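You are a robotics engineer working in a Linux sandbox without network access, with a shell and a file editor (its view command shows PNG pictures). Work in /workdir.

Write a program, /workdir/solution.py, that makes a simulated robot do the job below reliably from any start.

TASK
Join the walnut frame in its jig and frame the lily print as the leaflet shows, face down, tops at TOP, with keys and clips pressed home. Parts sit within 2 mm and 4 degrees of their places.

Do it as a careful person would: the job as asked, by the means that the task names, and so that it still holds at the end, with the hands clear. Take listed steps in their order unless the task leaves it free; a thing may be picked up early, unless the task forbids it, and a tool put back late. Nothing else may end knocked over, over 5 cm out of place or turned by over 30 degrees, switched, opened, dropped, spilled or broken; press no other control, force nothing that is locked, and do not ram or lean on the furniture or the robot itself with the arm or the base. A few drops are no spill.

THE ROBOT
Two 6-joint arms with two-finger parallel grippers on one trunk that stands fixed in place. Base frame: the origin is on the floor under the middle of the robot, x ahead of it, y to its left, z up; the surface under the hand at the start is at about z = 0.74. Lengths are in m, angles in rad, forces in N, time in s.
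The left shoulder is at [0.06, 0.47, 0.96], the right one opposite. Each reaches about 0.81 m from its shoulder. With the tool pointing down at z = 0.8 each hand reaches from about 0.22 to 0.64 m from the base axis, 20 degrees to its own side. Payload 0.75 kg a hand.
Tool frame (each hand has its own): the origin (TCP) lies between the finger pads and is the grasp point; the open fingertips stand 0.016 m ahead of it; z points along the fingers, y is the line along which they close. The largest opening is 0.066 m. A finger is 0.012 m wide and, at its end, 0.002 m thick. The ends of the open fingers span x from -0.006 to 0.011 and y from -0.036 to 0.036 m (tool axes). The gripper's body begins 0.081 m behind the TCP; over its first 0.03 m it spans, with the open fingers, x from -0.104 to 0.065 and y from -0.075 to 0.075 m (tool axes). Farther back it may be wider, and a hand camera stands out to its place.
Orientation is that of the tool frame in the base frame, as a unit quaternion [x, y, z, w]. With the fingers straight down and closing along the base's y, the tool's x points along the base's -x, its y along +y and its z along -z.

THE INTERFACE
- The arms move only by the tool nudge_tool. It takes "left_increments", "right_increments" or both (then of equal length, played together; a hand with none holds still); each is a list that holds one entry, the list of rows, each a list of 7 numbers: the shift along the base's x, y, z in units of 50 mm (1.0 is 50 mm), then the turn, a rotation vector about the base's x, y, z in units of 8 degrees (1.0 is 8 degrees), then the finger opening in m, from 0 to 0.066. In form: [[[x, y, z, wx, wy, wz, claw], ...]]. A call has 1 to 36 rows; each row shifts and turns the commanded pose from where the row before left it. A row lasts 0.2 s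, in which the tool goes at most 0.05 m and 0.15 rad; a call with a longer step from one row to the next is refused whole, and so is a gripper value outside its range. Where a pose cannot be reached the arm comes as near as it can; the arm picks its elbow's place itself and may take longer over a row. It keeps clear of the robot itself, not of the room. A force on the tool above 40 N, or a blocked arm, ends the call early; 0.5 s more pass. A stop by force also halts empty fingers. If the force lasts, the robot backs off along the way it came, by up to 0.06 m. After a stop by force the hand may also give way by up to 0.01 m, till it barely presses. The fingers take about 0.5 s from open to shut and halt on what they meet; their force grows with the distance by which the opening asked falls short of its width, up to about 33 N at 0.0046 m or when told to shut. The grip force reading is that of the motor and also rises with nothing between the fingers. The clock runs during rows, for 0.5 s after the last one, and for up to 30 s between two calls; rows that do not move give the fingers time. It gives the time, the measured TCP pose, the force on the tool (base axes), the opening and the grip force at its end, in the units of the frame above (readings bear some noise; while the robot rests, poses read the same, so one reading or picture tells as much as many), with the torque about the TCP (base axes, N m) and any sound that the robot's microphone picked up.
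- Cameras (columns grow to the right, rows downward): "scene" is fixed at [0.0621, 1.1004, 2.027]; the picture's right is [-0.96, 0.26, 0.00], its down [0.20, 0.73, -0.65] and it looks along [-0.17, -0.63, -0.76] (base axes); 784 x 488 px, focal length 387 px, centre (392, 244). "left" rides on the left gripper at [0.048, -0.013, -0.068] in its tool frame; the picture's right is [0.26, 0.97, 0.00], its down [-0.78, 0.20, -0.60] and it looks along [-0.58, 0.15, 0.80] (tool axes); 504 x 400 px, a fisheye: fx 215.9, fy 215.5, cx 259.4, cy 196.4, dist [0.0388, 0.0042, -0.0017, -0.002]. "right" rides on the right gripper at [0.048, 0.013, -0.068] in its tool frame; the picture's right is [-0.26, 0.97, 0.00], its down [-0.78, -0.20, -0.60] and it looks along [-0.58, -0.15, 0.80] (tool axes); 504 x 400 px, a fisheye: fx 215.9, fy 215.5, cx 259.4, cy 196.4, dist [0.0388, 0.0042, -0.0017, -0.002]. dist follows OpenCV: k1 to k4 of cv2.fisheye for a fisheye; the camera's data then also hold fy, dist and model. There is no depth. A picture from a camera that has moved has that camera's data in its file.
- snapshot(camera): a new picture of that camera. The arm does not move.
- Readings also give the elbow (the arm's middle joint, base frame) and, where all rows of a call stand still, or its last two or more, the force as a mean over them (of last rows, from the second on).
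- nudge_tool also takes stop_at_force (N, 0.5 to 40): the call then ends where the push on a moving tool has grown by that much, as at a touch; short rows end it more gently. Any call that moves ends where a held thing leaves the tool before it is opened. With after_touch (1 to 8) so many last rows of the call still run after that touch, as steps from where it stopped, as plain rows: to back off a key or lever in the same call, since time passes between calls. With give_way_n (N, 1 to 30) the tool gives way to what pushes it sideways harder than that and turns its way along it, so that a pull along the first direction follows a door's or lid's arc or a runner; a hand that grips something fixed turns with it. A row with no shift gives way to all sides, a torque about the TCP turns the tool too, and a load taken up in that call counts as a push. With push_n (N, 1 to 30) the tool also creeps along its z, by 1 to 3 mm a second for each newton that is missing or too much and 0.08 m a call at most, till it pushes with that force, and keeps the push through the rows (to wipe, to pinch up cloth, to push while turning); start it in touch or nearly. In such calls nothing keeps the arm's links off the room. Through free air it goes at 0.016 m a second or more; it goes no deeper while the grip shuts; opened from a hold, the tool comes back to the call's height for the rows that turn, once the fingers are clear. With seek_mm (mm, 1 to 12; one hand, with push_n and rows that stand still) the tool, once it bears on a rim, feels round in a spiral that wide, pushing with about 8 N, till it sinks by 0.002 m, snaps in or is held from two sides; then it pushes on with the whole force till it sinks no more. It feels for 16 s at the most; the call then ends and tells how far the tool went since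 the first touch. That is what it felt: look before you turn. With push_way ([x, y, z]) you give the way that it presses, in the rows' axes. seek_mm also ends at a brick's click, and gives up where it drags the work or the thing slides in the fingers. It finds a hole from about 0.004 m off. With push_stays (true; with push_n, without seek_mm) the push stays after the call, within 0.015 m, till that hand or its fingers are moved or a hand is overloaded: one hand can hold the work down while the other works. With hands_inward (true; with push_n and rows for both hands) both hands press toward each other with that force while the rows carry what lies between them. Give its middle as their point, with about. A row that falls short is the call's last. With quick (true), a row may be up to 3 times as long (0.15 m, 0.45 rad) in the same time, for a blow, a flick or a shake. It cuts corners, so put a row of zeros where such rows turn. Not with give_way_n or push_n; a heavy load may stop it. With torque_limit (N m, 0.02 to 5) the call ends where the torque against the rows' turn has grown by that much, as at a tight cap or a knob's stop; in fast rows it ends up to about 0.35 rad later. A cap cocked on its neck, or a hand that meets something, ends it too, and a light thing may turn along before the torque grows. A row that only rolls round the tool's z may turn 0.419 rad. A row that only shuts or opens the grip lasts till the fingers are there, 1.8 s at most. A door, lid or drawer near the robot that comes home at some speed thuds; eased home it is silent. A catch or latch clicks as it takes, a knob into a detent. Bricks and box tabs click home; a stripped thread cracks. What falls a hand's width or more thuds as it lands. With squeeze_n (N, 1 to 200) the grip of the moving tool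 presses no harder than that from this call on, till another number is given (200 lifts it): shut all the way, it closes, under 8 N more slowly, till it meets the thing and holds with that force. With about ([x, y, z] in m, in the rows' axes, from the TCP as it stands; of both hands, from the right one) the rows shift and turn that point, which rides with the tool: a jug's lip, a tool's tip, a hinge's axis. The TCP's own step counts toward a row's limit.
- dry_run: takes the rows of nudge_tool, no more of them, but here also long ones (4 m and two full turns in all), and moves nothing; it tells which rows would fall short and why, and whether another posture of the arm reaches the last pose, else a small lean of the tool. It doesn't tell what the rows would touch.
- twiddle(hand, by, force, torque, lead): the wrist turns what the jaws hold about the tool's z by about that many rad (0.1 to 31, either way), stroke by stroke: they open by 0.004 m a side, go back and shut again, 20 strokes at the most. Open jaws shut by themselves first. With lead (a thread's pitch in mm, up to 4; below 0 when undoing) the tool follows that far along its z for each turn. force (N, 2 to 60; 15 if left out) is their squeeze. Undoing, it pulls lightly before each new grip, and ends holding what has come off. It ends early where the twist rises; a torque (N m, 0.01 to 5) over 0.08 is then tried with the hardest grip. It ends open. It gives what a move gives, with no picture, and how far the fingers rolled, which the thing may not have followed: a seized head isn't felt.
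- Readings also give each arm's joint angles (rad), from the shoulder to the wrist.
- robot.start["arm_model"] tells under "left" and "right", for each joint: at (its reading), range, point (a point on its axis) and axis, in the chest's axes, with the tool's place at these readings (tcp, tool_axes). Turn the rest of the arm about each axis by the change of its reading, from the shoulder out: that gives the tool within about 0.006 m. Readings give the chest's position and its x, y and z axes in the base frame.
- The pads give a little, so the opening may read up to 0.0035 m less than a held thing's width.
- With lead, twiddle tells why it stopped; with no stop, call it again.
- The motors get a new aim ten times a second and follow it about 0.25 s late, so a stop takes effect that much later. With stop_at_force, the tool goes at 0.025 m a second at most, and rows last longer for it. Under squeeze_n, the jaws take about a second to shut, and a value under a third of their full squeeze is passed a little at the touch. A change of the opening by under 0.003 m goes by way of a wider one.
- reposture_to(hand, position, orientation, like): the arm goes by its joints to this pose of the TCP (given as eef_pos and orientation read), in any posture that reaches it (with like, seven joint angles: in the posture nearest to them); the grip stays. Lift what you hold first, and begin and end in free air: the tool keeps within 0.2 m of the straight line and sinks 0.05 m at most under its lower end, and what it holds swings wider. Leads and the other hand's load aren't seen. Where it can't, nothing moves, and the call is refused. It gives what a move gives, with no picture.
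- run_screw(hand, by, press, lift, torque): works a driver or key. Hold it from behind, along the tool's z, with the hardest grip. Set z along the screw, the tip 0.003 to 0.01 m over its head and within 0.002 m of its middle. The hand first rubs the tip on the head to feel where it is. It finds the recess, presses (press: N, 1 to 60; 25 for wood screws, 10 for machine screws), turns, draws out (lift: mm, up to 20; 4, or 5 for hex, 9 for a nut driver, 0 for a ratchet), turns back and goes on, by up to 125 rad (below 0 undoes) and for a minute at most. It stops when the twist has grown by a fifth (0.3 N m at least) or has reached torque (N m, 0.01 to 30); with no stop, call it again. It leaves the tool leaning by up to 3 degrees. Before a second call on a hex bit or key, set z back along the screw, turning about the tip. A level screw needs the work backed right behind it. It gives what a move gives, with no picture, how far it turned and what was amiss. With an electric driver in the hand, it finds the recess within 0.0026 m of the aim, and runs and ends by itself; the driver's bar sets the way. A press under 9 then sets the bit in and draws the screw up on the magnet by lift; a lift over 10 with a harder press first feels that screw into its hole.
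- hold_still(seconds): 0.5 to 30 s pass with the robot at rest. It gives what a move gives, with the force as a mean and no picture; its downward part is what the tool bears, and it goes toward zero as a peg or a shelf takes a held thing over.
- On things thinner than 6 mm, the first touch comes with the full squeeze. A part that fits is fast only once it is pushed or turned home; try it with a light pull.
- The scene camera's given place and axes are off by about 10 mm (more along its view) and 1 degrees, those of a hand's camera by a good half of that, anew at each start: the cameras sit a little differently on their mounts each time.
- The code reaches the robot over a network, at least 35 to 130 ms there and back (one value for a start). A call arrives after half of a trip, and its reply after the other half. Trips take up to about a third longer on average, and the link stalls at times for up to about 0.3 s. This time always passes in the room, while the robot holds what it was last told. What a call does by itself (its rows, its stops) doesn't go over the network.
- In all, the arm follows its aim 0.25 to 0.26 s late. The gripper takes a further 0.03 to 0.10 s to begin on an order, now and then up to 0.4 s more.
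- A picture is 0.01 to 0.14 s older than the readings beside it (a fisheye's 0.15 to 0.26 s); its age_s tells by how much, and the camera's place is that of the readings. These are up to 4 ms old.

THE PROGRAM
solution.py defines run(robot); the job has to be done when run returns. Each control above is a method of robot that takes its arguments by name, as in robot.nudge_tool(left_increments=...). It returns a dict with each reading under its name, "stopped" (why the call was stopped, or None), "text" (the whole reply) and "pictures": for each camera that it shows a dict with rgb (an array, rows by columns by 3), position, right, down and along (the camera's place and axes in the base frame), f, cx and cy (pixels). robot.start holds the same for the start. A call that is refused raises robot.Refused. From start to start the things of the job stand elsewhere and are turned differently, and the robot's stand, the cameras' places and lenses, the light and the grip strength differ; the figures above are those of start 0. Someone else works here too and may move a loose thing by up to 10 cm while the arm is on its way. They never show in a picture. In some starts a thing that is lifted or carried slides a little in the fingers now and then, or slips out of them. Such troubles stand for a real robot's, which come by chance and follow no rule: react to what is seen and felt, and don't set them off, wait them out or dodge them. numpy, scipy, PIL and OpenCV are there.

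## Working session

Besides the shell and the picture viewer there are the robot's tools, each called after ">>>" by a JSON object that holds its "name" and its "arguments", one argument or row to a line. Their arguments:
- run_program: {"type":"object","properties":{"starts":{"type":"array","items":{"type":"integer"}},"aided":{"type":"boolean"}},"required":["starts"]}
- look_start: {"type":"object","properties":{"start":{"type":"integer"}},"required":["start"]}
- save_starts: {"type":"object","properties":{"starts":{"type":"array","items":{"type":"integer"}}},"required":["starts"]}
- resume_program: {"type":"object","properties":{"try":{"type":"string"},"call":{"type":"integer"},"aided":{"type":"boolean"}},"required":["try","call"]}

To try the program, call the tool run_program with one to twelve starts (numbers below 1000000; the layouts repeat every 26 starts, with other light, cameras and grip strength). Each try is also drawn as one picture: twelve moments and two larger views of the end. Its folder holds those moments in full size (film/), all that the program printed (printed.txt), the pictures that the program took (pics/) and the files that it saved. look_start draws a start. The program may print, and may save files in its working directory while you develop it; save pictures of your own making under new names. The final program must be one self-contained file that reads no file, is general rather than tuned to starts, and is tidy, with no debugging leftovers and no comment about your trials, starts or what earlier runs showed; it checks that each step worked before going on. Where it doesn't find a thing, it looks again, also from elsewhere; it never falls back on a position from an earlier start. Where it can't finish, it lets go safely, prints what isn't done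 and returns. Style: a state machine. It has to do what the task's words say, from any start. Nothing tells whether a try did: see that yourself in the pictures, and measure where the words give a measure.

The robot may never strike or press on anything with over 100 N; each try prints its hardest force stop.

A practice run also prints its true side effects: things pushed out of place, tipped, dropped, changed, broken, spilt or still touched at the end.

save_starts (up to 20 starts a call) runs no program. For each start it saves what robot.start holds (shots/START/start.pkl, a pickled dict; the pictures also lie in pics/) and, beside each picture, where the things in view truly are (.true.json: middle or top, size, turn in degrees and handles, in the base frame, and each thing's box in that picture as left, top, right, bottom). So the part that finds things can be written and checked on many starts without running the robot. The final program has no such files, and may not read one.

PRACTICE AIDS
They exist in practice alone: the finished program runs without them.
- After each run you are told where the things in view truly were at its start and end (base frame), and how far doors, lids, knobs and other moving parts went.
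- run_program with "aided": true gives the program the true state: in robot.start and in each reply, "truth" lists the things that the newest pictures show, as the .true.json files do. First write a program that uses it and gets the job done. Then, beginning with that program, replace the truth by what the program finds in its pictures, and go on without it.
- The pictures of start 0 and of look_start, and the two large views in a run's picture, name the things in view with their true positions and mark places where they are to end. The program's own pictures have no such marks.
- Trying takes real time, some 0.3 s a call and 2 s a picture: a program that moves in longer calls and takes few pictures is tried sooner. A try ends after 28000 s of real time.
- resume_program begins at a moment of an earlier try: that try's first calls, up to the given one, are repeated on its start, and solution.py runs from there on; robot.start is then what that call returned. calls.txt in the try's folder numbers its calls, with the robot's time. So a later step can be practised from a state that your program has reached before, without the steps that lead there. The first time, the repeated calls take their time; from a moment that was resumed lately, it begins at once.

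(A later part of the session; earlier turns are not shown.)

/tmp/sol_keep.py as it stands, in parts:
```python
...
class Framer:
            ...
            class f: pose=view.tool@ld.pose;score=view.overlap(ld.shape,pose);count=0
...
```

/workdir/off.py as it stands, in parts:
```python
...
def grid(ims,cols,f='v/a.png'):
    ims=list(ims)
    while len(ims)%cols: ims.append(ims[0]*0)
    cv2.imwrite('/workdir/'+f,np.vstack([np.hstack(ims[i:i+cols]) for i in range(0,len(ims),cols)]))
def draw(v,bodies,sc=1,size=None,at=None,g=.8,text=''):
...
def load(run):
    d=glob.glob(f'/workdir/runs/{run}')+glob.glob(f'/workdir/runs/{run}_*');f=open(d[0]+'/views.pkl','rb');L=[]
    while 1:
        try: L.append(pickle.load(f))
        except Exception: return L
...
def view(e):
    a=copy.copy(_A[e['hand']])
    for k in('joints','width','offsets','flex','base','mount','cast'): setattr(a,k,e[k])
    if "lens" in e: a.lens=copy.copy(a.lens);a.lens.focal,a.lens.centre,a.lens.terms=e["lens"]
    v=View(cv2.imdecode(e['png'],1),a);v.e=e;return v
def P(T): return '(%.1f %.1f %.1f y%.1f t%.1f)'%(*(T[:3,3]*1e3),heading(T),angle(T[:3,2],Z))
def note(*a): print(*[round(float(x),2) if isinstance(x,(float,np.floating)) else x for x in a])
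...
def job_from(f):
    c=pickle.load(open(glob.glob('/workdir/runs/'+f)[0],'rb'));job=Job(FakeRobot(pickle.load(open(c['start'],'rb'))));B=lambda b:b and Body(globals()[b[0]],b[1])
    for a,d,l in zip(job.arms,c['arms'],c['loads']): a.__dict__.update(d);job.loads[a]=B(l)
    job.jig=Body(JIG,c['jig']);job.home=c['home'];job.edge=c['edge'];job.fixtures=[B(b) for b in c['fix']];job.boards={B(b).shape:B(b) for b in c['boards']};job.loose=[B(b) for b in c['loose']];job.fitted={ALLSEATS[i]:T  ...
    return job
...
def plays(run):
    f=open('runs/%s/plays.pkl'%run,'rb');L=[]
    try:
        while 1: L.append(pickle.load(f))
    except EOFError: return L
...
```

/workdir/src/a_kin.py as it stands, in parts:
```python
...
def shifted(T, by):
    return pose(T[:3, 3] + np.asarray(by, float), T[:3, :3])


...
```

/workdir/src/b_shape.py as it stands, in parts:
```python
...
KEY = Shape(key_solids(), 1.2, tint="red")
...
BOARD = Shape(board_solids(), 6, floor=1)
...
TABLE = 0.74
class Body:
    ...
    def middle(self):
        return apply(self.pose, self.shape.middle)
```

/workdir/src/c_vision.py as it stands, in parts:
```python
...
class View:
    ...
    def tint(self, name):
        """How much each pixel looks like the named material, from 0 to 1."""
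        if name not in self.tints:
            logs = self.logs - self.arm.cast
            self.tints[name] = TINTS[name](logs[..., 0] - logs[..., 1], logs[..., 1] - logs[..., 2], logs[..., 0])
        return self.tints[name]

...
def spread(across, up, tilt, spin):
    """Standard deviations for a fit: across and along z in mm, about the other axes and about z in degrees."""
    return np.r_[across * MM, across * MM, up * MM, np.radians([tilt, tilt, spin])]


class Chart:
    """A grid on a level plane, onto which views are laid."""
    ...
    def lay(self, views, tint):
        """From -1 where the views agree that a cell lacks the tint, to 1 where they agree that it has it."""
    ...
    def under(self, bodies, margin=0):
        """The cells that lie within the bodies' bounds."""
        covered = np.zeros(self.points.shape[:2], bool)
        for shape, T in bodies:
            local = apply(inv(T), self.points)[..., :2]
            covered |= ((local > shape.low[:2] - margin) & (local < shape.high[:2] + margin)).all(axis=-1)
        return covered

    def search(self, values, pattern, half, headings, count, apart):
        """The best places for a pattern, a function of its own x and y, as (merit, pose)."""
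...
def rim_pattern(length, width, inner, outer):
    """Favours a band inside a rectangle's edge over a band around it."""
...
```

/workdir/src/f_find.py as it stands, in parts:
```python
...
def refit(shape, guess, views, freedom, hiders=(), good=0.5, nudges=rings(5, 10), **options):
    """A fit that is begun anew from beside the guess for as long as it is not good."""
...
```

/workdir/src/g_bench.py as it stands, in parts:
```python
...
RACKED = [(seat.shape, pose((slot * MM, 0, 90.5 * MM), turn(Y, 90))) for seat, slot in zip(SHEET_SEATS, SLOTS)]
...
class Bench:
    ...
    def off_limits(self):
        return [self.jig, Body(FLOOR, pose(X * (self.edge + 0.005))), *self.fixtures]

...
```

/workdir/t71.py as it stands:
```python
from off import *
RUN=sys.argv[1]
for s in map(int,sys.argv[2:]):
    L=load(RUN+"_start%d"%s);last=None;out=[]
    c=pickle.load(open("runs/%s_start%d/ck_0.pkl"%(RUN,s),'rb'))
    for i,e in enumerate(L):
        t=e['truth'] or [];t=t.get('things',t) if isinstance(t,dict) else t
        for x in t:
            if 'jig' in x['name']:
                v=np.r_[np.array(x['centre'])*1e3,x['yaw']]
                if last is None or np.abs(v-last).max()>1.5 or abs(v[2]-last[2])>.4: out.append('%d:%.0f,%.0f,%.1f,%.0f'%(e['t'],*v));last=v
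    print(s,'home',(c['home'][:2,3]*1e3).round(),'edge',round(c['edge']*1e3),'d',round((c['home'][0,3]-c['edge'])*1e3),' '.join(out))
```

```bash
cd /workdir && cat off.py; head -14 runs/037_start43/log.txt | cut -c1-200; sed -n '/^class Chart/,/^def fit_mount/p' src/c_vision.py | head -80; grep -n "BOARD" -A3 src/b_shape.py | head -30
```

```text
# offline helpers on the new code
import pickle,glob,json,time,sys,os
for f in sorted(glob.glob('/workdir/src/*.py')): exec(compile(open(f).read(),f,'exec'))
np.set_printoptions(precision=2,suppress=True,linewidth=200)
class FakeRobot:
    def __init__(s,start): s.start=start
def up(rgb,sc,g=1): return cv2.resize(np.ascontiguousarray((255*(rgb[:,:,::-1]/255.)**g).astype(np.uint8)),None,fx=sc,fy=sc,interpolation=cv2.INTER_CUBIC if sc>=1 else cv2.INTER_AREA)
def grid(ims,cols,f='v/a.png'):
    ims=list(ims)
    while len(ims)%cols: ims.append(ims[0]*0)
    cv2.imwrite('/workdir/'+f,np.vstack([np.hstack(ims[i:i+cols]) for i in range(0,len(ims),cols)]))
def draw(v,bodies,sc=1,size=None,at=None,g=.8,text=''):
    im=up(v.rgb,sc,g)
    for i,(S,T) in enumerate(bodies):
        _,uv,_,ol=v.edge_points(S,T)
        for p in (uv+.5)*sc-.5: cv2.circle(im,tuple(np.round(p*16).astype(int)),10 if sc>1.5 else 4,[(0,255,0),(255,255,0),(255,0,255),(255,0,0)][i%4],-1,cv2.LINE_AA,4)
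    if size:
        c=(v.pixels(apply(bodies[0][1],bodies[0][0].middle) if at is None else at)+.5)*sc
        c=np.clip(c,0,[im.shape[1]-1,im.shape[0]-1])
        im=cv2.getRectSubPix(im,(size,size) if np.isscalar(size) else size,(float(round(c[0]))+.5,float(round(c[1]))+.5))
    if text: cv2.putText(im,str(text),(3,13),0,.45,(0,255,255))
    return im
def load(run):
    d=glob.glob(f'/workdir/runs/{run}')+glob.glob(f'/workdir/runs/{run}_*');f=open(d[0]+'/views.pkl','rb');L=[]
    while 1:
        try: L.append(pickle.load(f))
        except Exception: return L
_R=FakeRobot(pickle.load(open('/workdir/shots/4/start.pkl','rb')));_A={h:Arm(_R,h) for h in HANDS}
import copy
def view(e):
    a=copy.copy(_A[e['hand']])
    for k in('joints','width','offsets','flex','base','mount','cast'): setattr(a,k,e[k])
    if "lens" in e: a.lens=copy.copy(a.lens);a.lens.focal,a.lens.centre,a.lens.terms=e["lens"]
    v=View(cv2.imdecode(e['png'],1),a);v.e=e;return v
def P(T): return '(%.1f %.1f %.1f y%.1f t%.1f)'%(*(T[:3,3]*1e3),heading(T),angle(T[:3,2],Z))
def note(*a): print(*[round(float(x),2) if isinstance(x,(float,np.floating)) else x for x in a])
def tints(v):
    g=v.rgb.mean(2,keepdims=True)*.45*np.ones(3)
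    for n,c in(('walnut',(0,120,255)),('red',(255,0,0)),('brass',(255,255,0))):
        t=(v.tint(n)*v.clear)[...,None];g=g*(1-t)+t*np.array(c)
    return g.astype(np.uint8)
ALLSEATS=RAIL_SEATS+KEY_SEATS+SHEET_SEATS+CLIP_SEATS
def D(A,B):
    d=difference(A,B);return '[%.1f %.1f %.1f|%.1f %.1f %.1f]'%(*d[:3]*1e3,*np.degrees(d[3:]))
def job_from(f):
    c=pickle.load(open(glob.glob('/workdir/runs/'+f)[0],'rb'));job=Job(FakeRobot(pickle.load(open(c['start'],'rb'))));B=lambda b:b and Body(globals()[b[0]],b[1])
    for a,d,l in zip(job.arms,c['arms'],c['loads']): a.__dict__.update(d);job.loads[a]=B(l)
    job.jig=Body(JIG,c['jig']);job.home=c['home'];job.edge=c['edge'];job.fixtures=[B(b) for b in c['fix']];job.boards={B(b).shape:B(b) for b in c['boards']};job.loose=[B(b) for b in c['loose']];job.fitted={ALLSEATS[i]:T for i,T in c['fitted'].items()};job.unexplored=[]
    return job
def fits(run):
    f=open(f'/workdir/runs/{run}/fits.pkl','rb');L=[]
    while 1:
        try: L.append(pickle.load(f))
        except Exception: return L
NAMES={globals()[n]:n for n in 'FRAME JIG RAIL KEY CLIP BOARD TRAY PANE PRINT BACK TRUNK LEAFLET_ZONE WALL'.split()}
def plays(run):
    f=open('runs/%s/plays.pkl'%run,'rb');L=[]
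    try:
        while 1: L.append(pickle.load(f))
    except EOFError: return L
def things(e,w=''):
    t=e['truth'] or [];t=t.get('things',t) if isinstance(t,dict) else t
    return [x for x in t if w in x['name']]
  87 c47 v21 FOUND RAIL [[515, -424, 758], [604, -520, 746], [553, -273, 759], [441, -498, 760]]
 114 c58 v26 FOUND KEY [[404, 278, 759], [442, 361, 760], [426, 228, 758], [350, 152, 747]]
 114 c58 v26 FOUND CLIP [[447, 248, 755], [483, 330, 760], [523, 119, 747], [518, 291, 761]]
 116 c59 v26 CHECKPOINT 0 59
 125 c64 v28   f45 study RAIL 0.77 319 [-0.1 0.4 -0.1|0.2 -0.4 -0.0]
 125 c64 v28 PLAN RAIL (515.3 -423.7 746.1 y13.9 t2.3) right cost 0.84 w 34/50 lean 12>12 seat 0 0.1s
 129 c67 v29   f46 <lambda> RAIL 0.77 303 [-0.4 0.1 0.5|0.3 0.1 -0.1]
 134 c70 v29   grip 33.7
 142 c74 v30   f47 track_jig JIG 0.71 43 [0.4 1.7 0.0|-0.0 0.0 0.2]
 145 c76 v31   f48 track_jig JIG 0.74 43 [-0.2 -0.1 0.0|-0.0 0.0 0.0]
 161 c87 v31   settle 7 [0.9 0.3 3.2]
 161 c88 v32   misfit [-0.2 0.6 3.0|0.1 2.2 -0.2]
 166 c91 v33   f49 track_jig JIG 0.67 45 [0.2 0.2 0.0|0.0 0.0 -0.1]
 168 c93 v34   f50 track_jig JIG 0.67 46 [0.1 0.0 -0.0|0.0 0.0 -0.0]
class Chart:
    """A grid on a level plane, onto which views are laid."""

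    def __init__(self, middle, half, cell):
        self.cell = cell
        steps = np.arange(-round(half / cell), round(half / cell) + 1) * cell
        self.points = np.stack(np.meshgrid(steps, steps, [0.0], indexing="ij"), axis=-1)[:, :, 0] + middle

    def lay(self, views, tint):
        """From -1 where the views agree that a cell lacks the tint, to 1 where they agree that it has it."""
        total, weight = 0, 0.2
        for view in views:
            pixels = view.pixels(self.points)
            seen = sample(view.clear, pixels)
            total, weight = total + (2 * sample(view.tint(tint), pixels) - 1) * seen, weight + seen
        return total / weight

    def under(self, bodies, margin=0):
        """The cells that lie within the bodies' bounds."""
        covered = np.zeros(self.points.shape[:2], bool)
        for shape, T in bodies:
            local = apply(inv(T), self.points)[..., :2]
            covered |= ((local > shape.low[:2] - margin) & (local < shape.high[:2] + margin)).all(axis=-1)
        return covered

    def search(self, values, pattern, half, headings, count, apart):
        """The best places for a pattern, a function of its own x and y, as (merit, pose)."""
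        steps = np.arange(-round(half / self.cell), round(half / self.cell) + 1) * self.cell
        x, y = np.meshgrid(steps, steps, indexing="ij")
        merits = np.array([cv2.filter2D(values.astype(np.float32), -1,
                                        pattern(x * np.cos(a) + y * np.sin(a), y * np.cos(a) - x * np.sin(a)),
                                        borderType=cv2.BORDER_CONSTANT) for a in np.radians(headings)])
        best, found = merits.max(axis=0), []
        for _ in range(count):
            cell = np.unravel_index(best.argmax(), best.shape)
            T = flat(*self.points[cell], headings[merits[:, cell[0], cell[1]].argmax()])
            found.append((float(best[cell]), T))
            best[(np.abs(apply(inv(T), self.points)[..., :2]) < apart).all(axis=-1)] = -np.inf
        return found


def rim_pattern(length, width, inner, outer):
    """Favours a band inside a rectangle's edge over a band around it."""
    def pattern(x, y):
        out = np.maximum(np.abs(x) - length / 2, np.abs(y) - width / 2)
        inside, around = (out <= 0) & (out > -inner), (out > 0) & (out < outer)
        return inside / inside.sum() - around / around.sum()
    return pattern


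def align_slab(view, shape, guess):
    """Draws a wooden slab's outline onto the border between wood and bench."""
    corners = shape.corners[0]
    half, top = corners.max(axis=0)[:2], corners[:, 2].max()
    side = np.linspace(-1, 1, 25)
    ring = np.vstack([np.c_[side, side * 0 + s][:, ::order] for s in (-1, 1) for order in (1, -1)])
    wood = (2 * view.tint("wood") - 1) * view.clear
    scale, eye = np.r_[[0.01] * 3, [0.05] * 3], view.camera[:3, 3]

    def placed(x):
        return shifted(turned_about(guess, eye, rot(x[3:] * scale[3:])), x[:3] * scale[:3])

    x = np.zeros(6)
    for sigma, band in ((6, 0.011), (3, 0.006), (1.5, 0.003)):
        soft = blur(wood, sigma)
        rings = np.array([np.c_[ring * (half + out), np.full(len(ring), z)]
                          for out, z in ((-band, top), (band, top), (band, 0))])

        def misses(x):
            inside, above, below = sample(soft, view.pixels(apply(placed(x), rings)))
            return np.r_[np.sqrt(2.2 - inside + np.minimum(above, below)), 0.8 * x]

        for _ in range(8):
            here = misses(x)
            J = np.stack([(misses(x + step) - misses(x - step)) / (0.08 * sigma) for step in 0.04 * sigma * np.eye(6)], 1)
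            step = -np.linalg.solve(J.T @ J, J.T @ here)
            x = min((x + share * step for share in (0, 0.15, 0.4, 1)), key=lambda x: norm(misses(x)))
    return placed(x)


201:BOARD = Shape(board_solids(), 6, floor=1)
202-TRAY = Shape([block(-130, 130, -120, 120, 0, 11, 0.5)], 6, floor=1)
203-SHEETS = PANE, PRINT, BACK = sheet(2), sheet(3), sheet(3.5)
204-FINGERS = {side: Shape(finger_solids(side), 4) for side in (1, -1)}
```

```bash
cd /workdir && sed -n '/^def board_solids/,/^$/p' src/b_shape.py; cat > t100.py <<'E'
from off import *
run=sys.argv[1];L=load(run);job=job_from(run+'/ck_0.pkl')
n=int([l for l in open(f'runs/{run}/log.txt') if 'FOUND KEY' in l][0].split()[2][1:])
views=[view(e) for e in L[n-4:n+1] if e['hand']=='left']
x,y=job.home[:2,3];middle=np.array([x,y+.3]);shape=BOARD
chart = Chart([*middle[:2], TABLE + 0.011], 0.42, 0.007)
wood = np.where(chart.under(job.off_limits()), -0.5, chart.lay(views, "wood"))
found = chart.search(wood, rim_pattern(*(shape.high - shape.low)[:2], 0.03, 0.02), 0.23, np.arange(-45, 45, 5), 5, 0.03)
for m,T in found:
    T=shifted(T,-.011*Z);f=refit(shape,T,views,spread(20,5,2,5),[(o,T@at) for o,at in RACKED[-2:]]);note(m,P(T),P(f.pose),f.score)
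print(P(job.boards[BOARD].pose))
w=cv2.resize(((wood[::-1,::-1]+1)*127).astype(np.uint8),(504,400),interpolation=cv2.INTER_NEAREST)
ims=[draw(v,[job.boards[BOARD]]) for v in views]+[np.dstack([w]*3)]
ims+=[np.dstack([(v.tint('wood')*255).astype(np.uint8)]*3) for v in views[:3]]
grid(ims,3)
E
python3 t100.py 037_start43
```

```text
def board_solids():
    """The sheet board with its clip holder and the ribs of its three slots."""
    ribs = [block(slot + side - 5, slot + side + 5, -60, 60, 11, 33) for slot in SLOTS for side in (-7.1, 7.1)]
    return [block(-155, 155, -110, 110, 0, 11, 0.5), block(-88.3, -45.4, -95, 95, 11, 19.5, 0.5)] + ribs

0.51 (485.8 175.0 740.0 y5.0 t0.0) (490.6 182.2 733.7 y2.5 t2.5) 0.22
0.43 (541.8 182.0 740.0 y0.0 t0.0) (553.0 182.3 736.2 y0.5 t2.6) 0.41
0.43 (485.8 252.0 740.0 y5.0 t0.0) (498.6 255.3 740.3 y0.4 t0.4) 0.4
0.43 (821.8 553.0 740.0 y0.0 t0.0) (836.0 575.3 727.9 y-13.3 t2.4) 0.11
0.38 (779.8 553.0 740.0 y0.0 t0.0) (798.5 567.5 732.7 y-4.9 t4.6) 0.12
(553.0 182.3 736.2 y0.5 t2.6)
```

View /workdir/v/a.png

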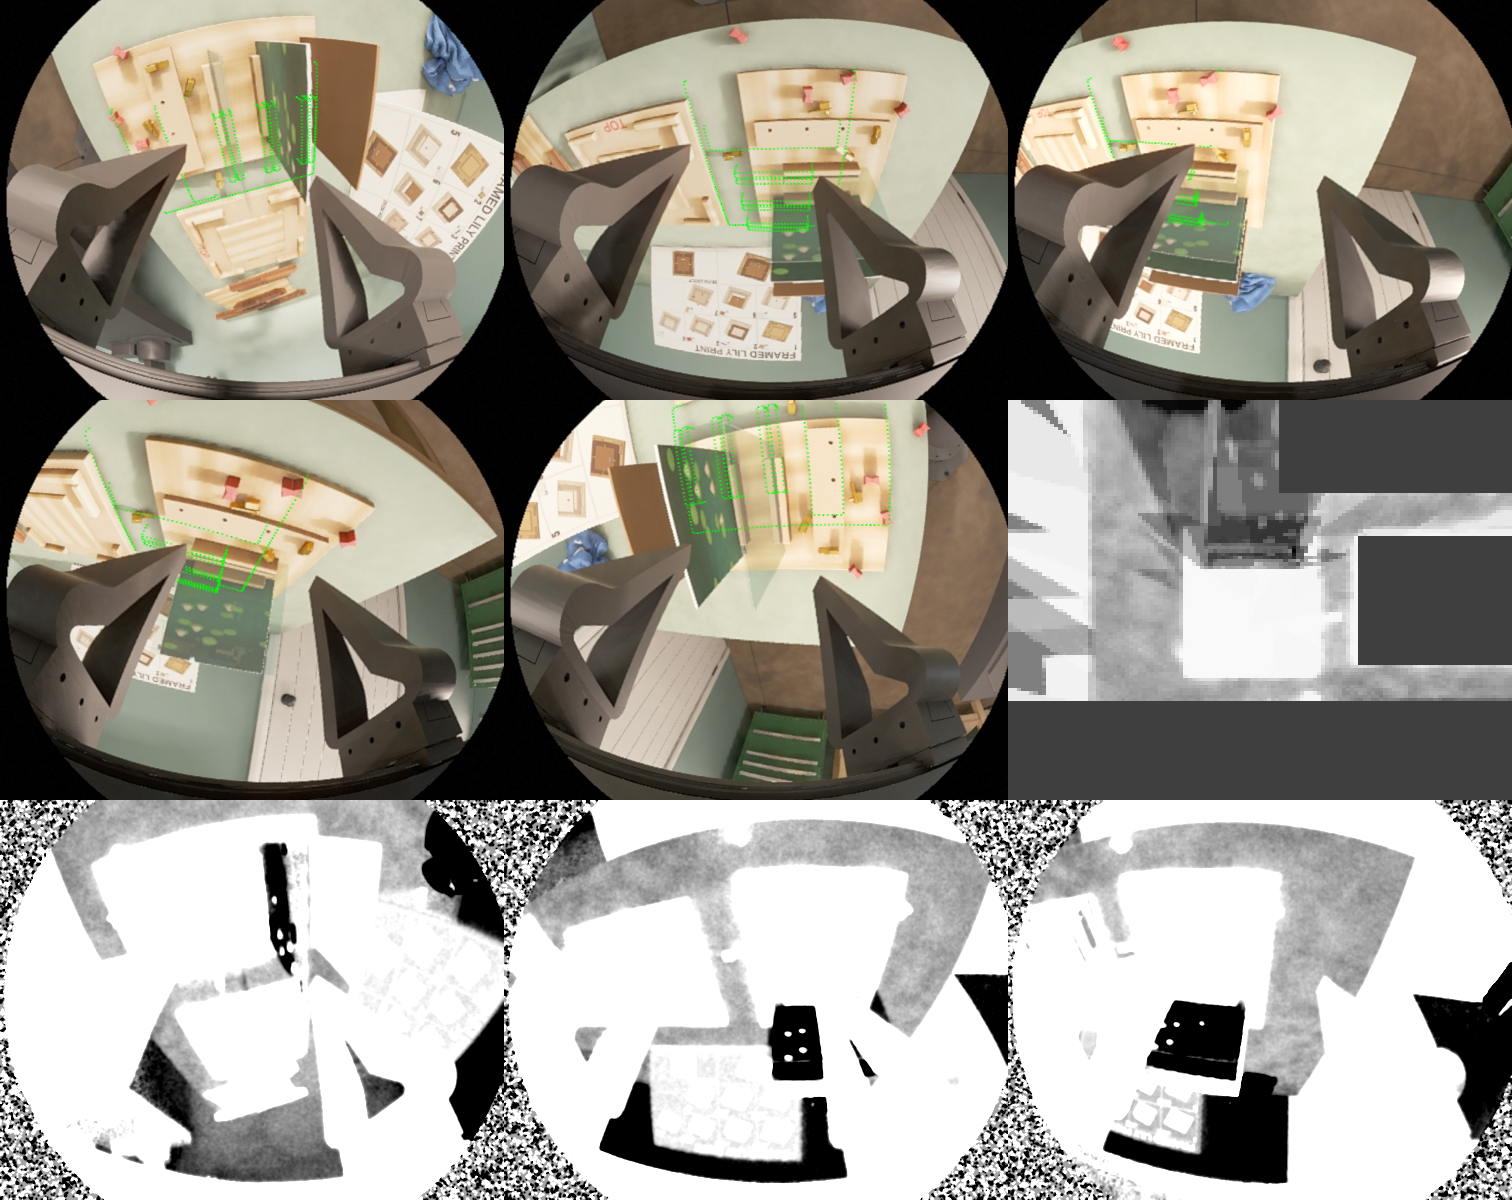

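```bash
cd /workdir && sed -n '/^TINTS/,/^}/p' src/c_vision.py; sed -n '/^class View/,/    def pixels/p' src/c_vision.py; grep -n "def colour" -A8 src/c_vision.py; cat src/e_plan.py
```

```text
TINTS = {
    "wood": lambda red, yellow, light: ramp(red, -0.17, -0.08),
    "walnut": lambda red, yellow, light: (ramp(red - 0.7 * yellow - 0.05 * light, 0.07, 0.15) * ramp(red, -0.12, -0.02)
                                          * ramp(red - yellow, 0.55, 0.4) * ramp(light, -2.2, -1.7)),
    "glare": lambda red, yellow, light: ramp(red, -0.04, -0.09) * ramp(light, 0.02, 0.07),
    "dark": lambda red, yellow, light: ramp(light, -0.5, -2.5),
    "red": lambda red, yellow, light: ramp(red - 0.8 * yellow, 0.3, 0.48) * ramp(light, -2.2, -1.7),
    "brass": lambda red, yellow, light: (ramp(yellow - 1.3 * red, 0.1, 0.3) * ramp(yellow, 0, 0.15)
                                         * ramp(red, -0.25, -0.15) * ramp(light, -2.0, -1.4)),
}
class View:
    """One picture of a hand camera, with the arm's posture at that moment."""

    def __init__(self, rgb, arm):
        self.rgb, self.arm, self.lens = rgb, arm, arm.lens
        self.joints, self.width = arm.joints, arm.width
        self.image = blur(255 * (rgb / np.float32(255)) ** 0.75, 0.7)
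        self.logs = np.log(blur(rgb, 0.7) + 4)
        self.locate()

    def locate(self):
        """Takes the camera's pose, and what the fingers cover, from the arm's calibration."""
        self.tool, self.tints = self.arm.tool_at(self.joints), {}
        self.camera = self.tool @ self.arm.mount
        self.fingers = [(FINGERS[side], self.tool @ pose(Y * side * self.width / 2)) for side in (1, -1)]
        self.clear = self.lens.field * ~grown(self.cover(self.fingers), 2)

    def pixels(self, points):
108:    def colour(self, shape, T):
109-        shown = self.cover([(shape, T)]) & (self.clear > 0)
110-        return np.median(self.logs[shown], axis=0) if shown.any() else self.arm.cast
111-
112-    def set_cast(self, cast):
113-        self.arm.cast, self.tints = np.float32(cast), {}
114-
115-    def tint(self, name):
116-        """How much each pixel looks like the named material, from 0 to 1."""


# ---------------------------------------------------------------- planning

DOWN = np.diag([-1.0, 1.0, -1.0])


def separation(a, A, b, B, limit):
    """About how far two shapes at poses A and B are apart, up to a limit."""
    if norm(apply(A, a.middle) - apply(B, b.middle)) > a.radius + b.radius + limit:
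        return limit
    T = inv(B) @ A
    corners = apply(T, a.vertices)
    if (corners.min(axis=0) > b.high + limit).any() or (corners.max(axis=0) < b.low - limit).any():
        return limit
    return min(b.distance(apply(T, a.skin), limit), a.distance(apply(inv(T), b.skin), limit))


def room_under(body, solids, limit):
    """About how far a body is from the bench and from the solid things, up to a limit; below 0 where it is sunk in."""
    return min([limit, apply(body.pose, body.shape.vertices)[:, 2].min() - TABLE]
               + [separation(*body, *other, limit) for other in solids])


def hand_at(T, opening, load):
    """The bodies that make up a hand with its load."""
    fingers = [Body(FINGERS[side], T @ pose(Y * side * opening / 2)) for side in (1, -1)]
    return fingers + [Body(PALM, T)] + ([Body(load.shape, T @ load.pose)] if load else [])


def clearance(T, opening, obstacles, load=None, limit=0.02):
    """The room that a hand at pose T, with its load, has to the bench and the obstacles."""
    room = limit
    for shape, at in hand_at(T, opening, load):
        margin = 6 * MM * (shape is PALM)
        room = min(room, apply(at, shape.vertices)[:, 2].min() - TABLE - margin)
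        for other in obstacles:
            if room < 0:
                return room
            room = min(room, separation(shape, at, *other, room + margin) - margin)
    return room


def forearm_room(arm, joints, obstacles):
    """The room that an arm has to the obstacles between its elbow and its wrist, up to 5 mm."""
    forearm = np.linspace(*arm.model.frames(joints)[1][2:4], 12)
    return min(other.shape.distance(apply(inv(other.pose), forearm), 0.05) for other in obstacles) - 0.045


def viewpoint(arm, target, distance, lean, swing=0, roll=0):
    """The tool pose that shows the target just beside the fingertips.

    The tool leans away from the shoulder, is swung about the target and rolled about itself (degrees)."""
    out = target - arm.model.shoulder
    R = turn(Z, np.degrees(np.arctan2(out[1], out[0])) + swing) @ turn(Y, -lean) @ DOWN @ turn(Z, roll)
    return pose(target - R @ (arm.mount[:3, 3] + distance * unit((-0.2, 0, 1))), R)


def raised(arm, T, height):
    """Joint angles for the pose lifted to a height, drawn toward the shoulder as far as need be."""
    inward = unit((arm.model.shoulder - T[:3, 3]) * (1, 1, 0))
    for share, back in product((1, 0.6), (0, 0.03, 0.06, 0.1, 0.15)):
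        q = arm.joints_for(shifted(T, Z * share * max(height - T[2, 3], 0) + back * inward))
        if q is not None:
            return q
    return arm.joints


def routes(arm, goal):
    """Lists of joint angles to pass through on the way to the goal, the simplest first."""
    start = arm.tool
    top = max(start[2, 3], goal[2, 3])
    yield []
    for lift in (0, 0.04, 0.09, 0.15, 0.22):
        yield [raised(arm, T, top + lift) for T in (start, goal)]
    chance = np.random.default_rng(0)
    for number in range(80):
        height = chance.uniform(top, max(top, TABLE + 0.4))
        ends = [raised(arm, shifted(T, -T[:3, 2] * chance.uniform(0, 0.1) - T[:3, 3] * chance.uniform(0, (0.1, 0.2, 0))), height)
                for T in (start, goal)]
        if number % 2:
            ends = [q + chance.normal((0, -0.2, 0, 0, 0, 0), (0.1, 0.1, 0.1, 0.05, 0.05, 0))
                    for q in (arm.joints, arm.joints_for(goal))]
        middle = np.mean(ends, axis=0) + chance.normal((0, -0.3, 0.3, 0, 0, 0), (0.2, 0.15, 0.15, 0.2, 0.15, 0))
        if all(arm.joints_for(arm.tool_at(q)) is not None for q in (middle, *ends)):
            yield [ends[0], middle, ends[1]]


def route(arm, goal, obstacles, load=None):
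    """A dense, rounded path of joint angles to the goal that keeps clear of the obstacles."""
    end, start = arm.joints_for(goal), arm.tool
    if end is None or forearm_room(arm, end, obstacles) < -0.01:
        return None
    tightest = min(forearm_room(arm, q, obstacles) for q in (arm.joints, end)) - 5 * MM
    opening = max(arm.opening, arm.width)
    ends = [(T, clearance(T, opening, obstacles, load)) for T in (start, goal)]

    def free(q):
        T = arm.tool_at(q)
        needed = min([0.016] + [room + 0.25 * gap(T, at)[0] for at, room in ends]) - 2 * MM
        return (clearance(T, opening, obstacles, load, max(needed, 0) + MM) >= needed
                and forearm_room(arm, q, obstacles) > tightest)

    for stops in routes(arm, goal):
        stops = [arm.joints, *stops, end]
        path = np.vstack([np.linspace(a, b, int(norm((b - a) * (0.55, 0.55, 0.3, 0.25, 0.25, 0.1)) / 0.008) + 2)
                          for a, b in zip(stops, stops[1:])])
        for _ in range(8):
            path[1:-1] = (path[:-2] + path[1:-1] + path[2:]) / 3
        if all(free(q) for first in (4, 0, 2, 6) for q in path[first:-1:8]):
            return path
    return None


Grasp = namedtuple("Grasp", "tool width cost")                         # the tool's pose in the part's frame
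Move = namedtuple("Move", "cost arm grasp approach opening target")    # approach: that pose before the fingers shut


def pinches(closing, width, tilts, tip, straight=-Z, cost=0):
    """Grasps that close along one of a part's axes; tip gives the fingertips' place (mm) for the tool's axes."""
    turns = [turn(closing, tilt) @ tool_axes(straight, sign * closing) for sign in (1, -1) for tilt in tilts]
    return [Grasp(pose(np.multiply(tip(R), MM) - R @ TIP, R), width * MM, cost) for R in turns]


def tip_above(height, x=0.0, y=0.0):
    """Puts the fingertips' lowest corner at a height."""
    return lambda R: (x, y, height + 4.85 * abs(R[2, 0]))


FITTING_GRASPS = {
    **{shape: pinches(Z, 2 * shape.high[2] / MM, range(-50, 51, 10), lambda R: (-62, 0, 0), X) for shape in SHEETS},
    RAIL: (pinches(Y, 34, range(-42, 43, 6), tip_above(7.8))
           + pinches(Y, 27, range(-24, 25, 6), tip_above(17, 0, -3.5), cost=4)),
    KEY: pinches(X, 18, range(-42, 43, 6), tip_above(-0.5)) + pinches(X, 18, range(-18, 19, 6), tip_above(3.7), cost=1),
    CLIP: (pinches(Y, 7.4, range(-42, 43, 6), tip_above(4.6, 0.8))
           + pinches(X, 13.1, range(-42, 43, 6), tip_above(3.8, 0.8), cost=0.8)
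           + pinches(X, 13.1, (-58, -54, -50, 50, 54, 58), lambda R: (0.8, -R[1, 2], 7), cost=1.8)),
}
TURNING_GRASPS = {
    RAIL: (pinches(Z, 24, range(-24, 25, 6), lambda R: (0, 2 + 4.85 * abs(R[1, 0]), 12), straight=-Y)
           + pinches(Z, 24, range(-24, 25, 6), lambda R: (0, -7 - 4.85 * abs(R[1, 0]), 12), straight=Y)
           + pinches(Y, 34, range(-24, 25, 6), lambda R: (0, 0, 14 - 4.85 * abs(R[2, 0])), straight=Z)),
    KEY: (pinches(X, 18, range(0, 360, 9), lambda R: -R[:, 2])
          + pinches(Y, 12, range(-18, 19, 6), tip_above(-5), cost=2)
          + pinches(Z, 16, range(0, 360, 9), lambda R: R[:, 2], straight=X)),
    CLIP: (pinches(X, 30.7, range(90, 271, 9), lambda R: (8.45, 0, 1) + 3 * R[:, 2])
           + pinches(Z, 2.1, (70, 80, 90, 100, -70, -80, -90, -100), lambda R: (16, 0, 1) + R[:, 2], straight=-X, cost=2)
           + pinches(Z, 2.1, (55, 90, 110, -55, -90, -110), lambda R: (19, 0, 1) - R[:, 2], straight=-X, cost=2.5)
           + pinches(Z, 18.1, (60, 75, 90, 105, 120, -60, -75, -90, -105, -120), lambda R: (0, 2 * np.sign(R[1, 2]), 2),
                     straight=-X, cost=3)
           + [grasp for axis in (X, Y) for grasp in pinches(axis, 5, (0,), lambda R: (0, 0, -1.5), straight=Z, cost=3)]),
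}
RIB_GRASPS = [grasp for slot, y in product(SLOTS[:2], (0, -20, 20, -40, 40))
              for grasp in pinches(X, 24.2, range(-30, 31, 10), tip_above(20, slot, y), cost=abs(y) / 80)]


def backed(T, distance):
    return shifted(T, -distance * T[:3, 2])


def effort(arm, T):
    """How awkward it is to work at a pose: infinite out of reach."""
    strain = arm.strain(T) if T[2, 2] < -0.45 else np.inf
    return strain + strain ** 4 / 4 + (angle(T[:3, 2], -Z) / 40) ** 2


def best_opening(T, width, plays, obstacles):
    """The most room that the fingers can have as they come at a part and shut, and the opening that gives it."""
    room, opening = -1, 0
    for play in plays:
        if room < play:
            here = min(clearance(backed(T, back), width + 2 * play, obstacles, limit=play) for back in (0, 0.015))
            room, opening = max((room, opening), (round(here, 4), width + 2 * play))
    return min(room, clearance(T, width, obstacles, limit=8 * MM)) if room > 0 else room, opening


def skews(part, grasp):
    """Angles at which the fingers may meet a part where reach or room is short; it aligns itself as they shut."""
    if part.shape in SHEETS:
        return 0, 4, -4, 8, -8, 11, -11, 14, -14
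    if part.shape is CLIP and abs(grasp.tool[2, 1]) > 0.9:
        return 0, 10, -10, 18, -18, 24, -24
    leaning = abs(part.pose[2, :3] @ grasp.tool[:3, 1]) > 0.14
    return (0, 8, -8, 14, -14) if part.shape is RAIL and leaning else (0,)


def pickups(arms, part, grasps, obstacles):
    """The ways to take hold of a part, as moves that lack a target."""
    plays = np.array([16, 12] if part.shape in SHEETS else [8, 5, 3, 2]) * MM
    for arm, grasp in product(arms, grasps):
        pads = apply(grasp.tool, TIP - 3 * MM * Z)
        approaches = [(turned_about(grasp.tool, pads, turn(grasp.tool[:3, 0], skew)), grasp.cost + (skew / 6) ** 2)
                      for skew in skews(part, grasp)]
        for cost, approach in sorted(((effort(arm, part.pose @ at) + extra, at) for at, extra in approaches
                                      if part.pose[2, :3] @ at[:3, 2] < -0.45
                                      and arm.strain(shifted(part.pose @ at, 0.04 * Z)) < 1.7), key=lambda pair: pair[0]):
            T = part.pose @ approach
            if (cost < np.inf and forearm_room(arm, arm.joints_for(T), obstacles) > 0
                    and arm.straight([backed(T, 0.035), T, shifted(T, 0.04 * Z)])):
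                room, opening = best_opening(T, grasp.width, plays, obstacles)
                if room > 0.3 * MM:
                    yield Move(cost + 2 * MM / room, arm, grasp, approach, opening, None)
                if room > 1.5 * MM:
                    break


def moves(pickups, targets, obstacles):
    """The ways to bring a part to one of the targets, the easiest first."""
    options = [move._replace(cost=move.cost + target.cost + 1.5 * effort(move.arm, target.pose @ move.grasp.tool), target=target)
               for move in pickups for target in targets]
    for move in sorted((move for move in options if move.cost < np.inf), key=lambda move: move.cost):
        T = move.target.pose @ move.grasp.tool
        if (clearance(T, move.grasp.width + 6 * MM, obstacles, limit=MM) > 0.3 * MM
                and move.arm.straight([shifted(T, 0.05 * Z), T, backed(T, 0.03)])
                and forearm_room(move.arm, move.arm.joints_for(T), obstacles) > 0):
            yield move
```

```bash
cd /workdir && awk '$1>140 && $1<380' runs/037_start1038/log.txt | cut -c1-150 | head -50; python3 t71.py 037 1038 2>&1 | cut -c1-400 | head
```

```text
 145 c77 v30   grip 0.3
 145 c77 v30 SETBACK test drop ['_pl2', 'run', 'run']
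 153 c82 v31   f50 track_jig JIG 0.68 110 [1.3 0.1 -0.0|0.0 -0.0 0.2]
 156 c84 v32   f51 track_jig JIG 0.77 158 [-1.7 0.6 0.1|-0.0 -0.0 -0.3]
 163 c89 v33   misfit [4.2 1.5 -2.1|-0.2 2.7 -0.2]
 176 c98 v34 SETBACK a part is not in the fingers as it should be ['track_load', '_tl2', 'hover']
 179 c102 v35 SETBACK a part is not in the fingers as it should be ['track_load', '_tl2', 'hover']
 192 c108 v36 SETBACK a part is not in the fingers as it should be ['track_load', '_tl2', 'hover']
 210 c117 v39   f52 study RAIL 0.27 463 [-22.5 3.4 49.6|-17.9 126.3 -111.7]
 210 c117 v39 SETBACK a part is not where it was ['study', 'fetch', 'pick']
 229 c125 v42 FOUND RAIL [[512, -508, 756], [543, -303, 760], [653, -198, 754], [711, 282, 788]]
 255 c131 v45   f62 study RAIL 0.66 486 [-2.8 0.2 0.0|0.5 -0.4 0.1]
 255 c131 v45 PLAN RAIL (508.7 -507.0 743.9 y115.7 t4.5) right cost 0.31 w 34/50 lean 2>6 seat 0 0.2s
 263 c134 v46   f63 <lambda> RAIL 0.63 319 [-0.0 0.8 1.0|-0.7 -0.3 -0.5]
 268 c137 v46   grip 33.7
 278 c141 v47   f64 track_jig JIG 0.11 76 [8.4 -0.5 0.0|-0.0 -0.0 -1.3]
 278 c141 v47   f65 track_jig JIG 0.09 76 [6.7 -2.9 0.0|-0.0 -0.0 -0.0]
 278 c141 v47 SETBACK the jig is not where it was ['track_jig', 'hover', 'lower_rail']
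 282 c145 v48   f66 track_jig JIG 0.09 75 [8.3 -0.7 0.0|-0.0 -0.0 -1.4]
 282 c145 v48   f67 track_jig JIG 0.09 75 [8.3 -0.7 0.0|-0.0 -0.0 -1.4]
 282 c145 v48 SETBACK the jig is not where it was ['track_jig', 'hover', 'lower_rail']
 301 c158 v49   settle 7 [4.8 1.2 6.7]
 314 c166 v52   f68 study RAIL 0.32 320 [30.9 7.1 25.0|-171.1 -50.7 7.8]
 314 c166 v52 SETBACK a part is not where it was ['study', 'fetch', 'pick']
 334 c174 v55 FOUND RAIL [[543, -303, 760], [653, -198, 754], [711, 282, 788], [525, -372, 764]]
 354 c180 v58   f76 study RAIL 0.74 449 [-0.1 -0.9 0.6|-2.1 0.3 0.1]
 354 c180 v58 PLAN RAIL (543.2 -303.6 748.4 y0.4 t1.4) right cost 0.48 w 34/50 lean 1>0 seat 0 0.2s
 358 c183 v59   f77 <lambda> RAIL 0.64 315 [-0.6 -0.9 0.9|-1.0 0.1 -0.2]
 363 c186 v59   grip 33.8
 370 c190 v60   f78 track_jig JIG 0.14 73 [13.9 -10.5 -0.0|0.0 0.0 -6.4]
 370 c190 v60   f79 track_jig JIG 0.1 74 [5.4 -1.0 0.0|-0.0 -0.0 0.5]
 370 c190 v60 SETBACK the jig is not where it was ['track_jig', 'hover', 'lower_rail']
 374 c194 v61   f80 track_jig JIG 0.1 77 [3.5 -7.0 0.0|-0.0 -0.0 1.8]
 374 c194 v61   f81 track_jig JIG 0.1 77 [3.5 -7.0 0.0|-0.0 -0.0 1.8]
 374 c194 v61 SETBACK the jig is not where it was ['track_jig', 'hover', 'lower_rail']
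1038 home [550. -17.] edge 332 d 218 4:550,-16,755.0,-90
```

```bash
cd /workdir && awk '$1>138 && $1<420' runs/037_start1034/log.txt | grep -v track_jig | cut -c1-150 | head -40; grep -h " grip " runs/03[5-7]_start*/log.txt | awk '{print $5}' | sort -n | uniq -c | head -20 | tr '\n' ';'
```

```text
 143 c76 v29   grip 0.2
 143 c76 v29 SETBACK test drop ['_pl2', 'run', 'run']
 144 c78 v29 SETBACK a part has slipped out of the fingers ['check_hold', 'recover', 'run']
 157 c86 v32 FOUND RAIL [[512, -277, 759], [491, -430, 759], [560, -527, 756], [423, -174, 773]]
 167 c92 v35   f51 study RAIL 0.8 455 [-1.2 -2.1 1.8|0.9 0.7 0.3]
 167 c92 v35 PLAN RAIL (511.4 -279.4 748.9 y-167.8 t1.1) right cost 0.31 w 34/50 lean 1>0 seat 0 0.2s
 172 c95 v36   f52 <lambda> RAIL 0.76 318 [0.3 0.3 0.5|0.2 0.1 -0.1]
 182 c102 v36   grip 33.3
 202 c116 v38   settle 7 [ 1.4 -0.   1.7]
 211 c124 v38   settle 7 [0.3 2.3 2.8]
 214 c126 v39   misfit [-0.8 1.5 21.1|0.9 -11.6 0.4]
 231 c139 v41   settle 7 [1.2 1.4 3.5]
 241 c147 v41   settle 7 [-0.2  0.7  3.4]
 243 c149 v42   misfit [-2.1 2.5 21.2|1.5 -11.9 -0.2]
 268 c168 v44   settle 7 [0.  2.6 2.3]
 270 c170 v45   misfit [-12.1 2.6 20.8|1.1 -9.3 0.4]
 278 c175 v47 SETBACK a part has slid too far in the fingers ['hover', 'lower_rail', 'seat_rail']
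 307 c192 v51   f61 study RAIL 0.83 525 [-5.5 1.4 -1.4|-0.3 0.2 0.3]
 307 c192 v51 PLAN RAIL (444.4 -61.4 763.0 y166.5 t0.7) right cost 0.69 w 34/50 lean 6>6 seat 0 0.2s
 315 c195 v52   f62 <lambda> RAIL 0.66 336 [-1.2 0.8 -0.1|-0.0 0.9 0.6]
 323 c201 v52   grip 33.5
 356 c222 v54   settle 7 [1.4 0.6 2.9]
 358 c224 v55   misfit [0.8 4.4 21.1|1.2 -11.8 2.0]
 376 c237 v57   settle 7 [0.9 0.9 3.8]
 379 c240 v58   misfit [-2.6 2.1 23.2|1.5 -8.3 2.2]
 397 c253 v60   settle 7 [ 3.2 -0.3  3.7]
 407 c261 v60   settle 7 [1.4 0.9 4.6]
 408 c262 v60 TEXT stopped in row 6 (right hand): the force on the tool passed its limit at 40 N (the readings are from after the stop); the commanded
 408 c262 v60 SETBACK the right arm was stopped on its way ['play', '_pl', 'follow']
 417 c269 v62 SETBACK a part has slid too far in the fingers ['hover', 'lower_rail', 'seat_rail']
      7 0.0;      3 0.1;      5 0.2;      3 0.3;      2 1.1;      4 1.2;      2 1.3;      5 1.4;      3 1.5;      8 1.6;      9 1.7;      7 1.8;      4 1.9;      7 2.0;      2 2.1;      7 2.2;      2 2.4;      2 2.5;      1 2.7;      4 2.8;
```

```bash
cd /workdir && awk '$1>700 && $1<1240' runs/037_start1020/log.txt | grep -v "track_jig\|CHECKP" | cut -c1-150 | head -44
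```

```text
 701 c355 v108   grip 23.5
 727 c368 v112   f119 study RAIL 0.82 567 [2.4 -2.0 0.6|0.5 0.1 0.6]
 727 c368 v112 PLAN RAIL (458.2 -38.5 763.4 y105.6 t0.2) left cost 6.8 w 27/33 lean 24>24 seat 1 0.3s
 740 c375 v115   f120 study RAIL 0.88 443 [-0.0 0.3 -0.0|-0.2 0.5 -0.2]
 740 c375 v115 PLAN RAIL (458.1 -38.2 763.4 y105.4 t0.7) left cost 6.83 w 27/31 lean 24>24 seat 1 0.3s
 748 c378 v116   f121 <lambda> RAIL 0.78 312 [-0.5 -0.1 -0.1|0.1 0.3 0.1]
 756 c383 v116   grip 26.9
 790 c403 v118   settle 7 [-0.8 -1.4  2.1]
 790 c404 v119   misfit [-0.7 1.3 1.7|-0.0 1.3 -0.5]
 800 c408 v120   f125 check_rail RAIL 0.54 339 [-1.5 -3.1 -0.0|0.0 -0.0 -1.7]
 810 c414 v122   f126 study RAIL 0.38 325 [32.5 -36.6 5.5|-69.9 -21.3 163.9]
 810 c414 v122 SETBACK a part is not where it was ['study', 'fetch', 'pick']
 826 c422 v125 FOUND RAIL [[601, -288, 773], [674, 282, 794]]
 845 c428 v128   f134 study RAIL 0.36 331 [-27.1 -8.1 5.2|-17.4 -34.7 -172.3]
 845 c428 v128 SETBACK a part is not where it was ['study', 'fetch', 'pick']
 862 c436 v131 FOUND RAIL [[674, 282, 794], [620, -68, 812]]
 882 c443 v134   f142 study RAIL 0.3 512 [-9.9 16.0 16.5|57.7 2.5 169.2]
 882 c443 v134 SETBACK a part is not where it was ['study', 'fetch', 'pick']
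 906 c451 v137 FOUND RAIL [[620, -68, 812], [667, 660, 767]]
 929 c458 v140   f150 study RAIL 0.35 468 [3.2 0.2 -8.1|110.0 -101.5 -99.9]
 929 c458 v140 SETBACK a part is not where it was ['study', 'fetch', 'pick']
 947 c466 v143 FOUND RAIL [[667, 660, 767], [613, -264, 798]]
 968 c473 v146   f158 study RAIL 0.37 432 [-14.6 -12.2 2.8|5.9 -38.9 -19.9]
 968 c473 v146 SETBACK a part is not where it was ['study', 'fetch', 'pick']
 986 c481 v149 FOUND RAIL [[613, -264, 798], [547, 743, 795]]
1007 c488 v152   f166 study RAIL 0.76 446 [0.4 -0.7 -1.2|0.1 -0.0 0.0]
1007 c488 v152 PLAN RAIL (609.1 -275.7 797.3 y157.3 t91.8) right cost 8.5 w 24/40 lean 7>52 seat (592.8 -382.3 760.0 y62.6 t42.1) 2.2s
1020 c491 v153   f167 <lambda> RAIL 0.77 392 [-0.9 0.4 0.3|0.3 0.0 -0.0]
1027 c496 v153   grip 23.2
1036 c498 v153 DROP (597.9 -150.0 886.4 y131.0 t13.5) -65.69 3
1041 c501 v153   grip 0.2
1041 c501 v153 SETBACK test drop ['_pl2', 'run', 'run']
1043 c503 v153 SETBACK a part has slipped out of the fingers ['check_hold', 'recover', 'run']
1055 c511 v156 FOUND RAIL [[547, 743, 795], [737, -12, 758]]
1069 c518 v159   f172 study RAIL 0.48 427 [-23.8 1.9 0.4|-13.5 -12.0 -8.3]
1069 c518 v159 SETBACK a part is not where it was ['study', 'fetch', 'pick']
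1089 c526 v162 FOUND RAIL [[737, -12, 758]]
1122 c533 v165   f182 study RAIL 0.76 338 [-10.8 -8.2 5.4|-29.2 39.6 -1.0]
1122 c533 v165 NOPLAN RAIL (719.6 -24.6 754.0 y-55.2 t89.9)
1122 c533 v165 SETBACK there is no way to take hold of a part ['fetch', 'pick', 'run']
1131 c539 v167   f183 study RAIL 0.73 240 [0.9 0.4 1.1|-0.0 -0.2 -0.3]
1131 c539 v167 NOPLAN RAIL (720.5 -24.3 755.1 y-55.5 t89.8)
1131 c539 v167 SETBACK there is no way to take hold of a part ['fetch', 'pick', 'run']
1145 c547 v170 FOUND RAIL [[741, 386, 821], [736, -14, 758]]
```

```bash
cd /workdir && python3 t71.py 037 31 2>&1 | cut -c1-700; tail -8 runs/037_start31/log.txt | cut -c1-160; for r in 035 036 037; do for d in runs/${r}_start*; do s=${d##*start}; [ $s -lt 1000 ] && python3 t71.py $r $s 2>&1 | awk '{print $1,$10,$NF}' ; done; done | tr '\n' ';'
```

```text
31 home [555. -63.] edge 337 d 218 4:550,-66,755.0,-90 177:447,-66,755.0,-92 1776:576,-81,755.0,-91
1717 c933 v182   feel True 9 [-0.4 -0.9 1.8|-0.2 0.4 -0.1]
1735 c942 v185   f178 track_jig FRAME 0.71 563 [0.2 -0.5 0.0|0.0 -0.0 0.3]
1735 c942 v185   f179 small CLIP 0.72 439 [8.9 -0.7 -2.0|0.5 -1.3 177.4]
1735 c942 v185     (546.3 -69.2 780.2 y177.4 t0.9) 0.71
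1737 c943 v185 CHECKPOINT 15 943
1740 c945 v186   f180 track_jig FRAME 0.64 443 [1.2 1.6 -0.0|-0.0 -0.0 -0.0]
1776 c976 v187   f181 track_jig FRAME 0.52 557 [1.5 -15.6 -0.1|-0.0 0.0 1.1]
1780 c977 v187 END 15
27 169:522,-71,755.0,-91 189:526,-70,755.0,-91;28 194:447,-69,755.0,-92 1535:551,-72,755.0,-92;32 201:454,-19,755.0,-92 2271:553,-20,755.0,-92;33 172:448,-66,755.0,-92 1862:552,-67,755.0,-93;37 189:418,-68,755.0,-92 1672:502,-68,755.0,-93;42 196:447,-69,755.0,-93 1551:550,-67,755.0,-94;44 204:413,-65,755.0,-92 1615:509,-69,755.0,-92;45 4:550,-116,755.0,-90 1556:550,-120,755.0,-91;46 191:422,-70,755.0,-91 1625:454,-71,755.0,-91;47 170:418,-41,755.0,-89 1378:503,-40,755.0,-89;49 171:459,-68,755.0,-92 1520:554,-74,755.0,-93;50 175:447,-19,755.0,-93 1836:549,-18,755.0,-94;26 178:419,-69,755.0,-92 1573:503,-72,755.0,-92;27 244:452,-68,755.0,-92 1764:550,-71,755.0,-93;29 167:421,-70,755.0,-91 1709:453,-74,755.0,-91;31 218:450,-68,755.0,-92 2266:551,-68,755.0,-92;38 5:500,-116,755.0,-90 504:422,-115,755.0,-91;39 181:425,-68,755.0,-92 1511:501,-69,755.0,-93;40 170:454,-67,755.0,-92 1754:552,-69,755.0,-93;43 168:449,-63,755.0,-91 1898:553,-65,755.0,-91;48 165:450,-41,755.0,-91 1479:549,-39,755.0,-92;51 175:422,-18,755.0,-91 1681:504,-18,755.0,-92;58 171:454,-17,755.0,-92 2243:548,-17,755.0,-93;59 176:456,-67,755.0,-92 1674:553,-75,755.0,-92;31 177:447,-66,755.0,-92 1776:576,-81,755.0,-91;40 213:448,-65,755.0,-93 2362:552,-66,755.0,-93;43 190:454,-66,755.0,-91 1996:552,-67,755.0,-92;51 171:425,-28,755.0,-91 1490:502,-27,755.0,-92;58 168:453,-45,755.0,-90 1739:551,-43,755.0,-91;59 186:459,-64,755.0,-92 186:459,-64,755.0,-92;
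```

```bash
cd /workdir && cat > t101.py <<'E'
from off import *
L=plays('037_start31')
print(L[-5].keys() if isinstance(L[-5],dict) else [type(x) for x in L[-5]])
for p in L[-34:]:
    if isinstance(p,dict): print(p.get('t'),{k:(np.round(np.array(v)[:3,3]*1e3).tolist() if np.shape(v)==(4,4) else None) for k,v in p.items() if np.shape(v)==(4,4)},np.round(p.get('force',0),0))
E
python3 t101.py | cut -c1-170 | tail -32
```

```text
None {} 0
None {} 0
None {} 0
None {} 0
None {} 0
None {} 0
None {} 0
None {} 0
None {} 0
None {} 0
None {} 0
None {} 0
None {} 0
None {} 0
None {} 0
None {} 0
None {} 0
None {} 0
None {} 0
None {} 0
None {} 0
None {} 0
None {} 0
None {} 0
None {} 0
None {} 0
None {} 0
None {} 0
None {} 0
None {} 0
None {} 0
None {} 0
```

```bash
cd /workdir && grep -n "plays.pkl" -B3 -A2 exp/devlog.py | cut -c1-330
```

```text
52-    _follow(s,path,speed);print(STATE['calls'],s.hand[0],sys._getframe(1).f_code.co_name,sys._getframe(2).f_code.co_name,((s.joints-path[-1])*1e3).round(),((s.model.forward(s.joints)-s.model.forward(path[-1]))[:3,3]*1e3).round(1),file=RES,flush=True)
53-Arm.follow=_f
54-_play=Arm.play
55:PL=open('plays.pkl','wb')
56-def _pl(s,aims,**k):
57-    q=s.joints;a0=s.aim
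```

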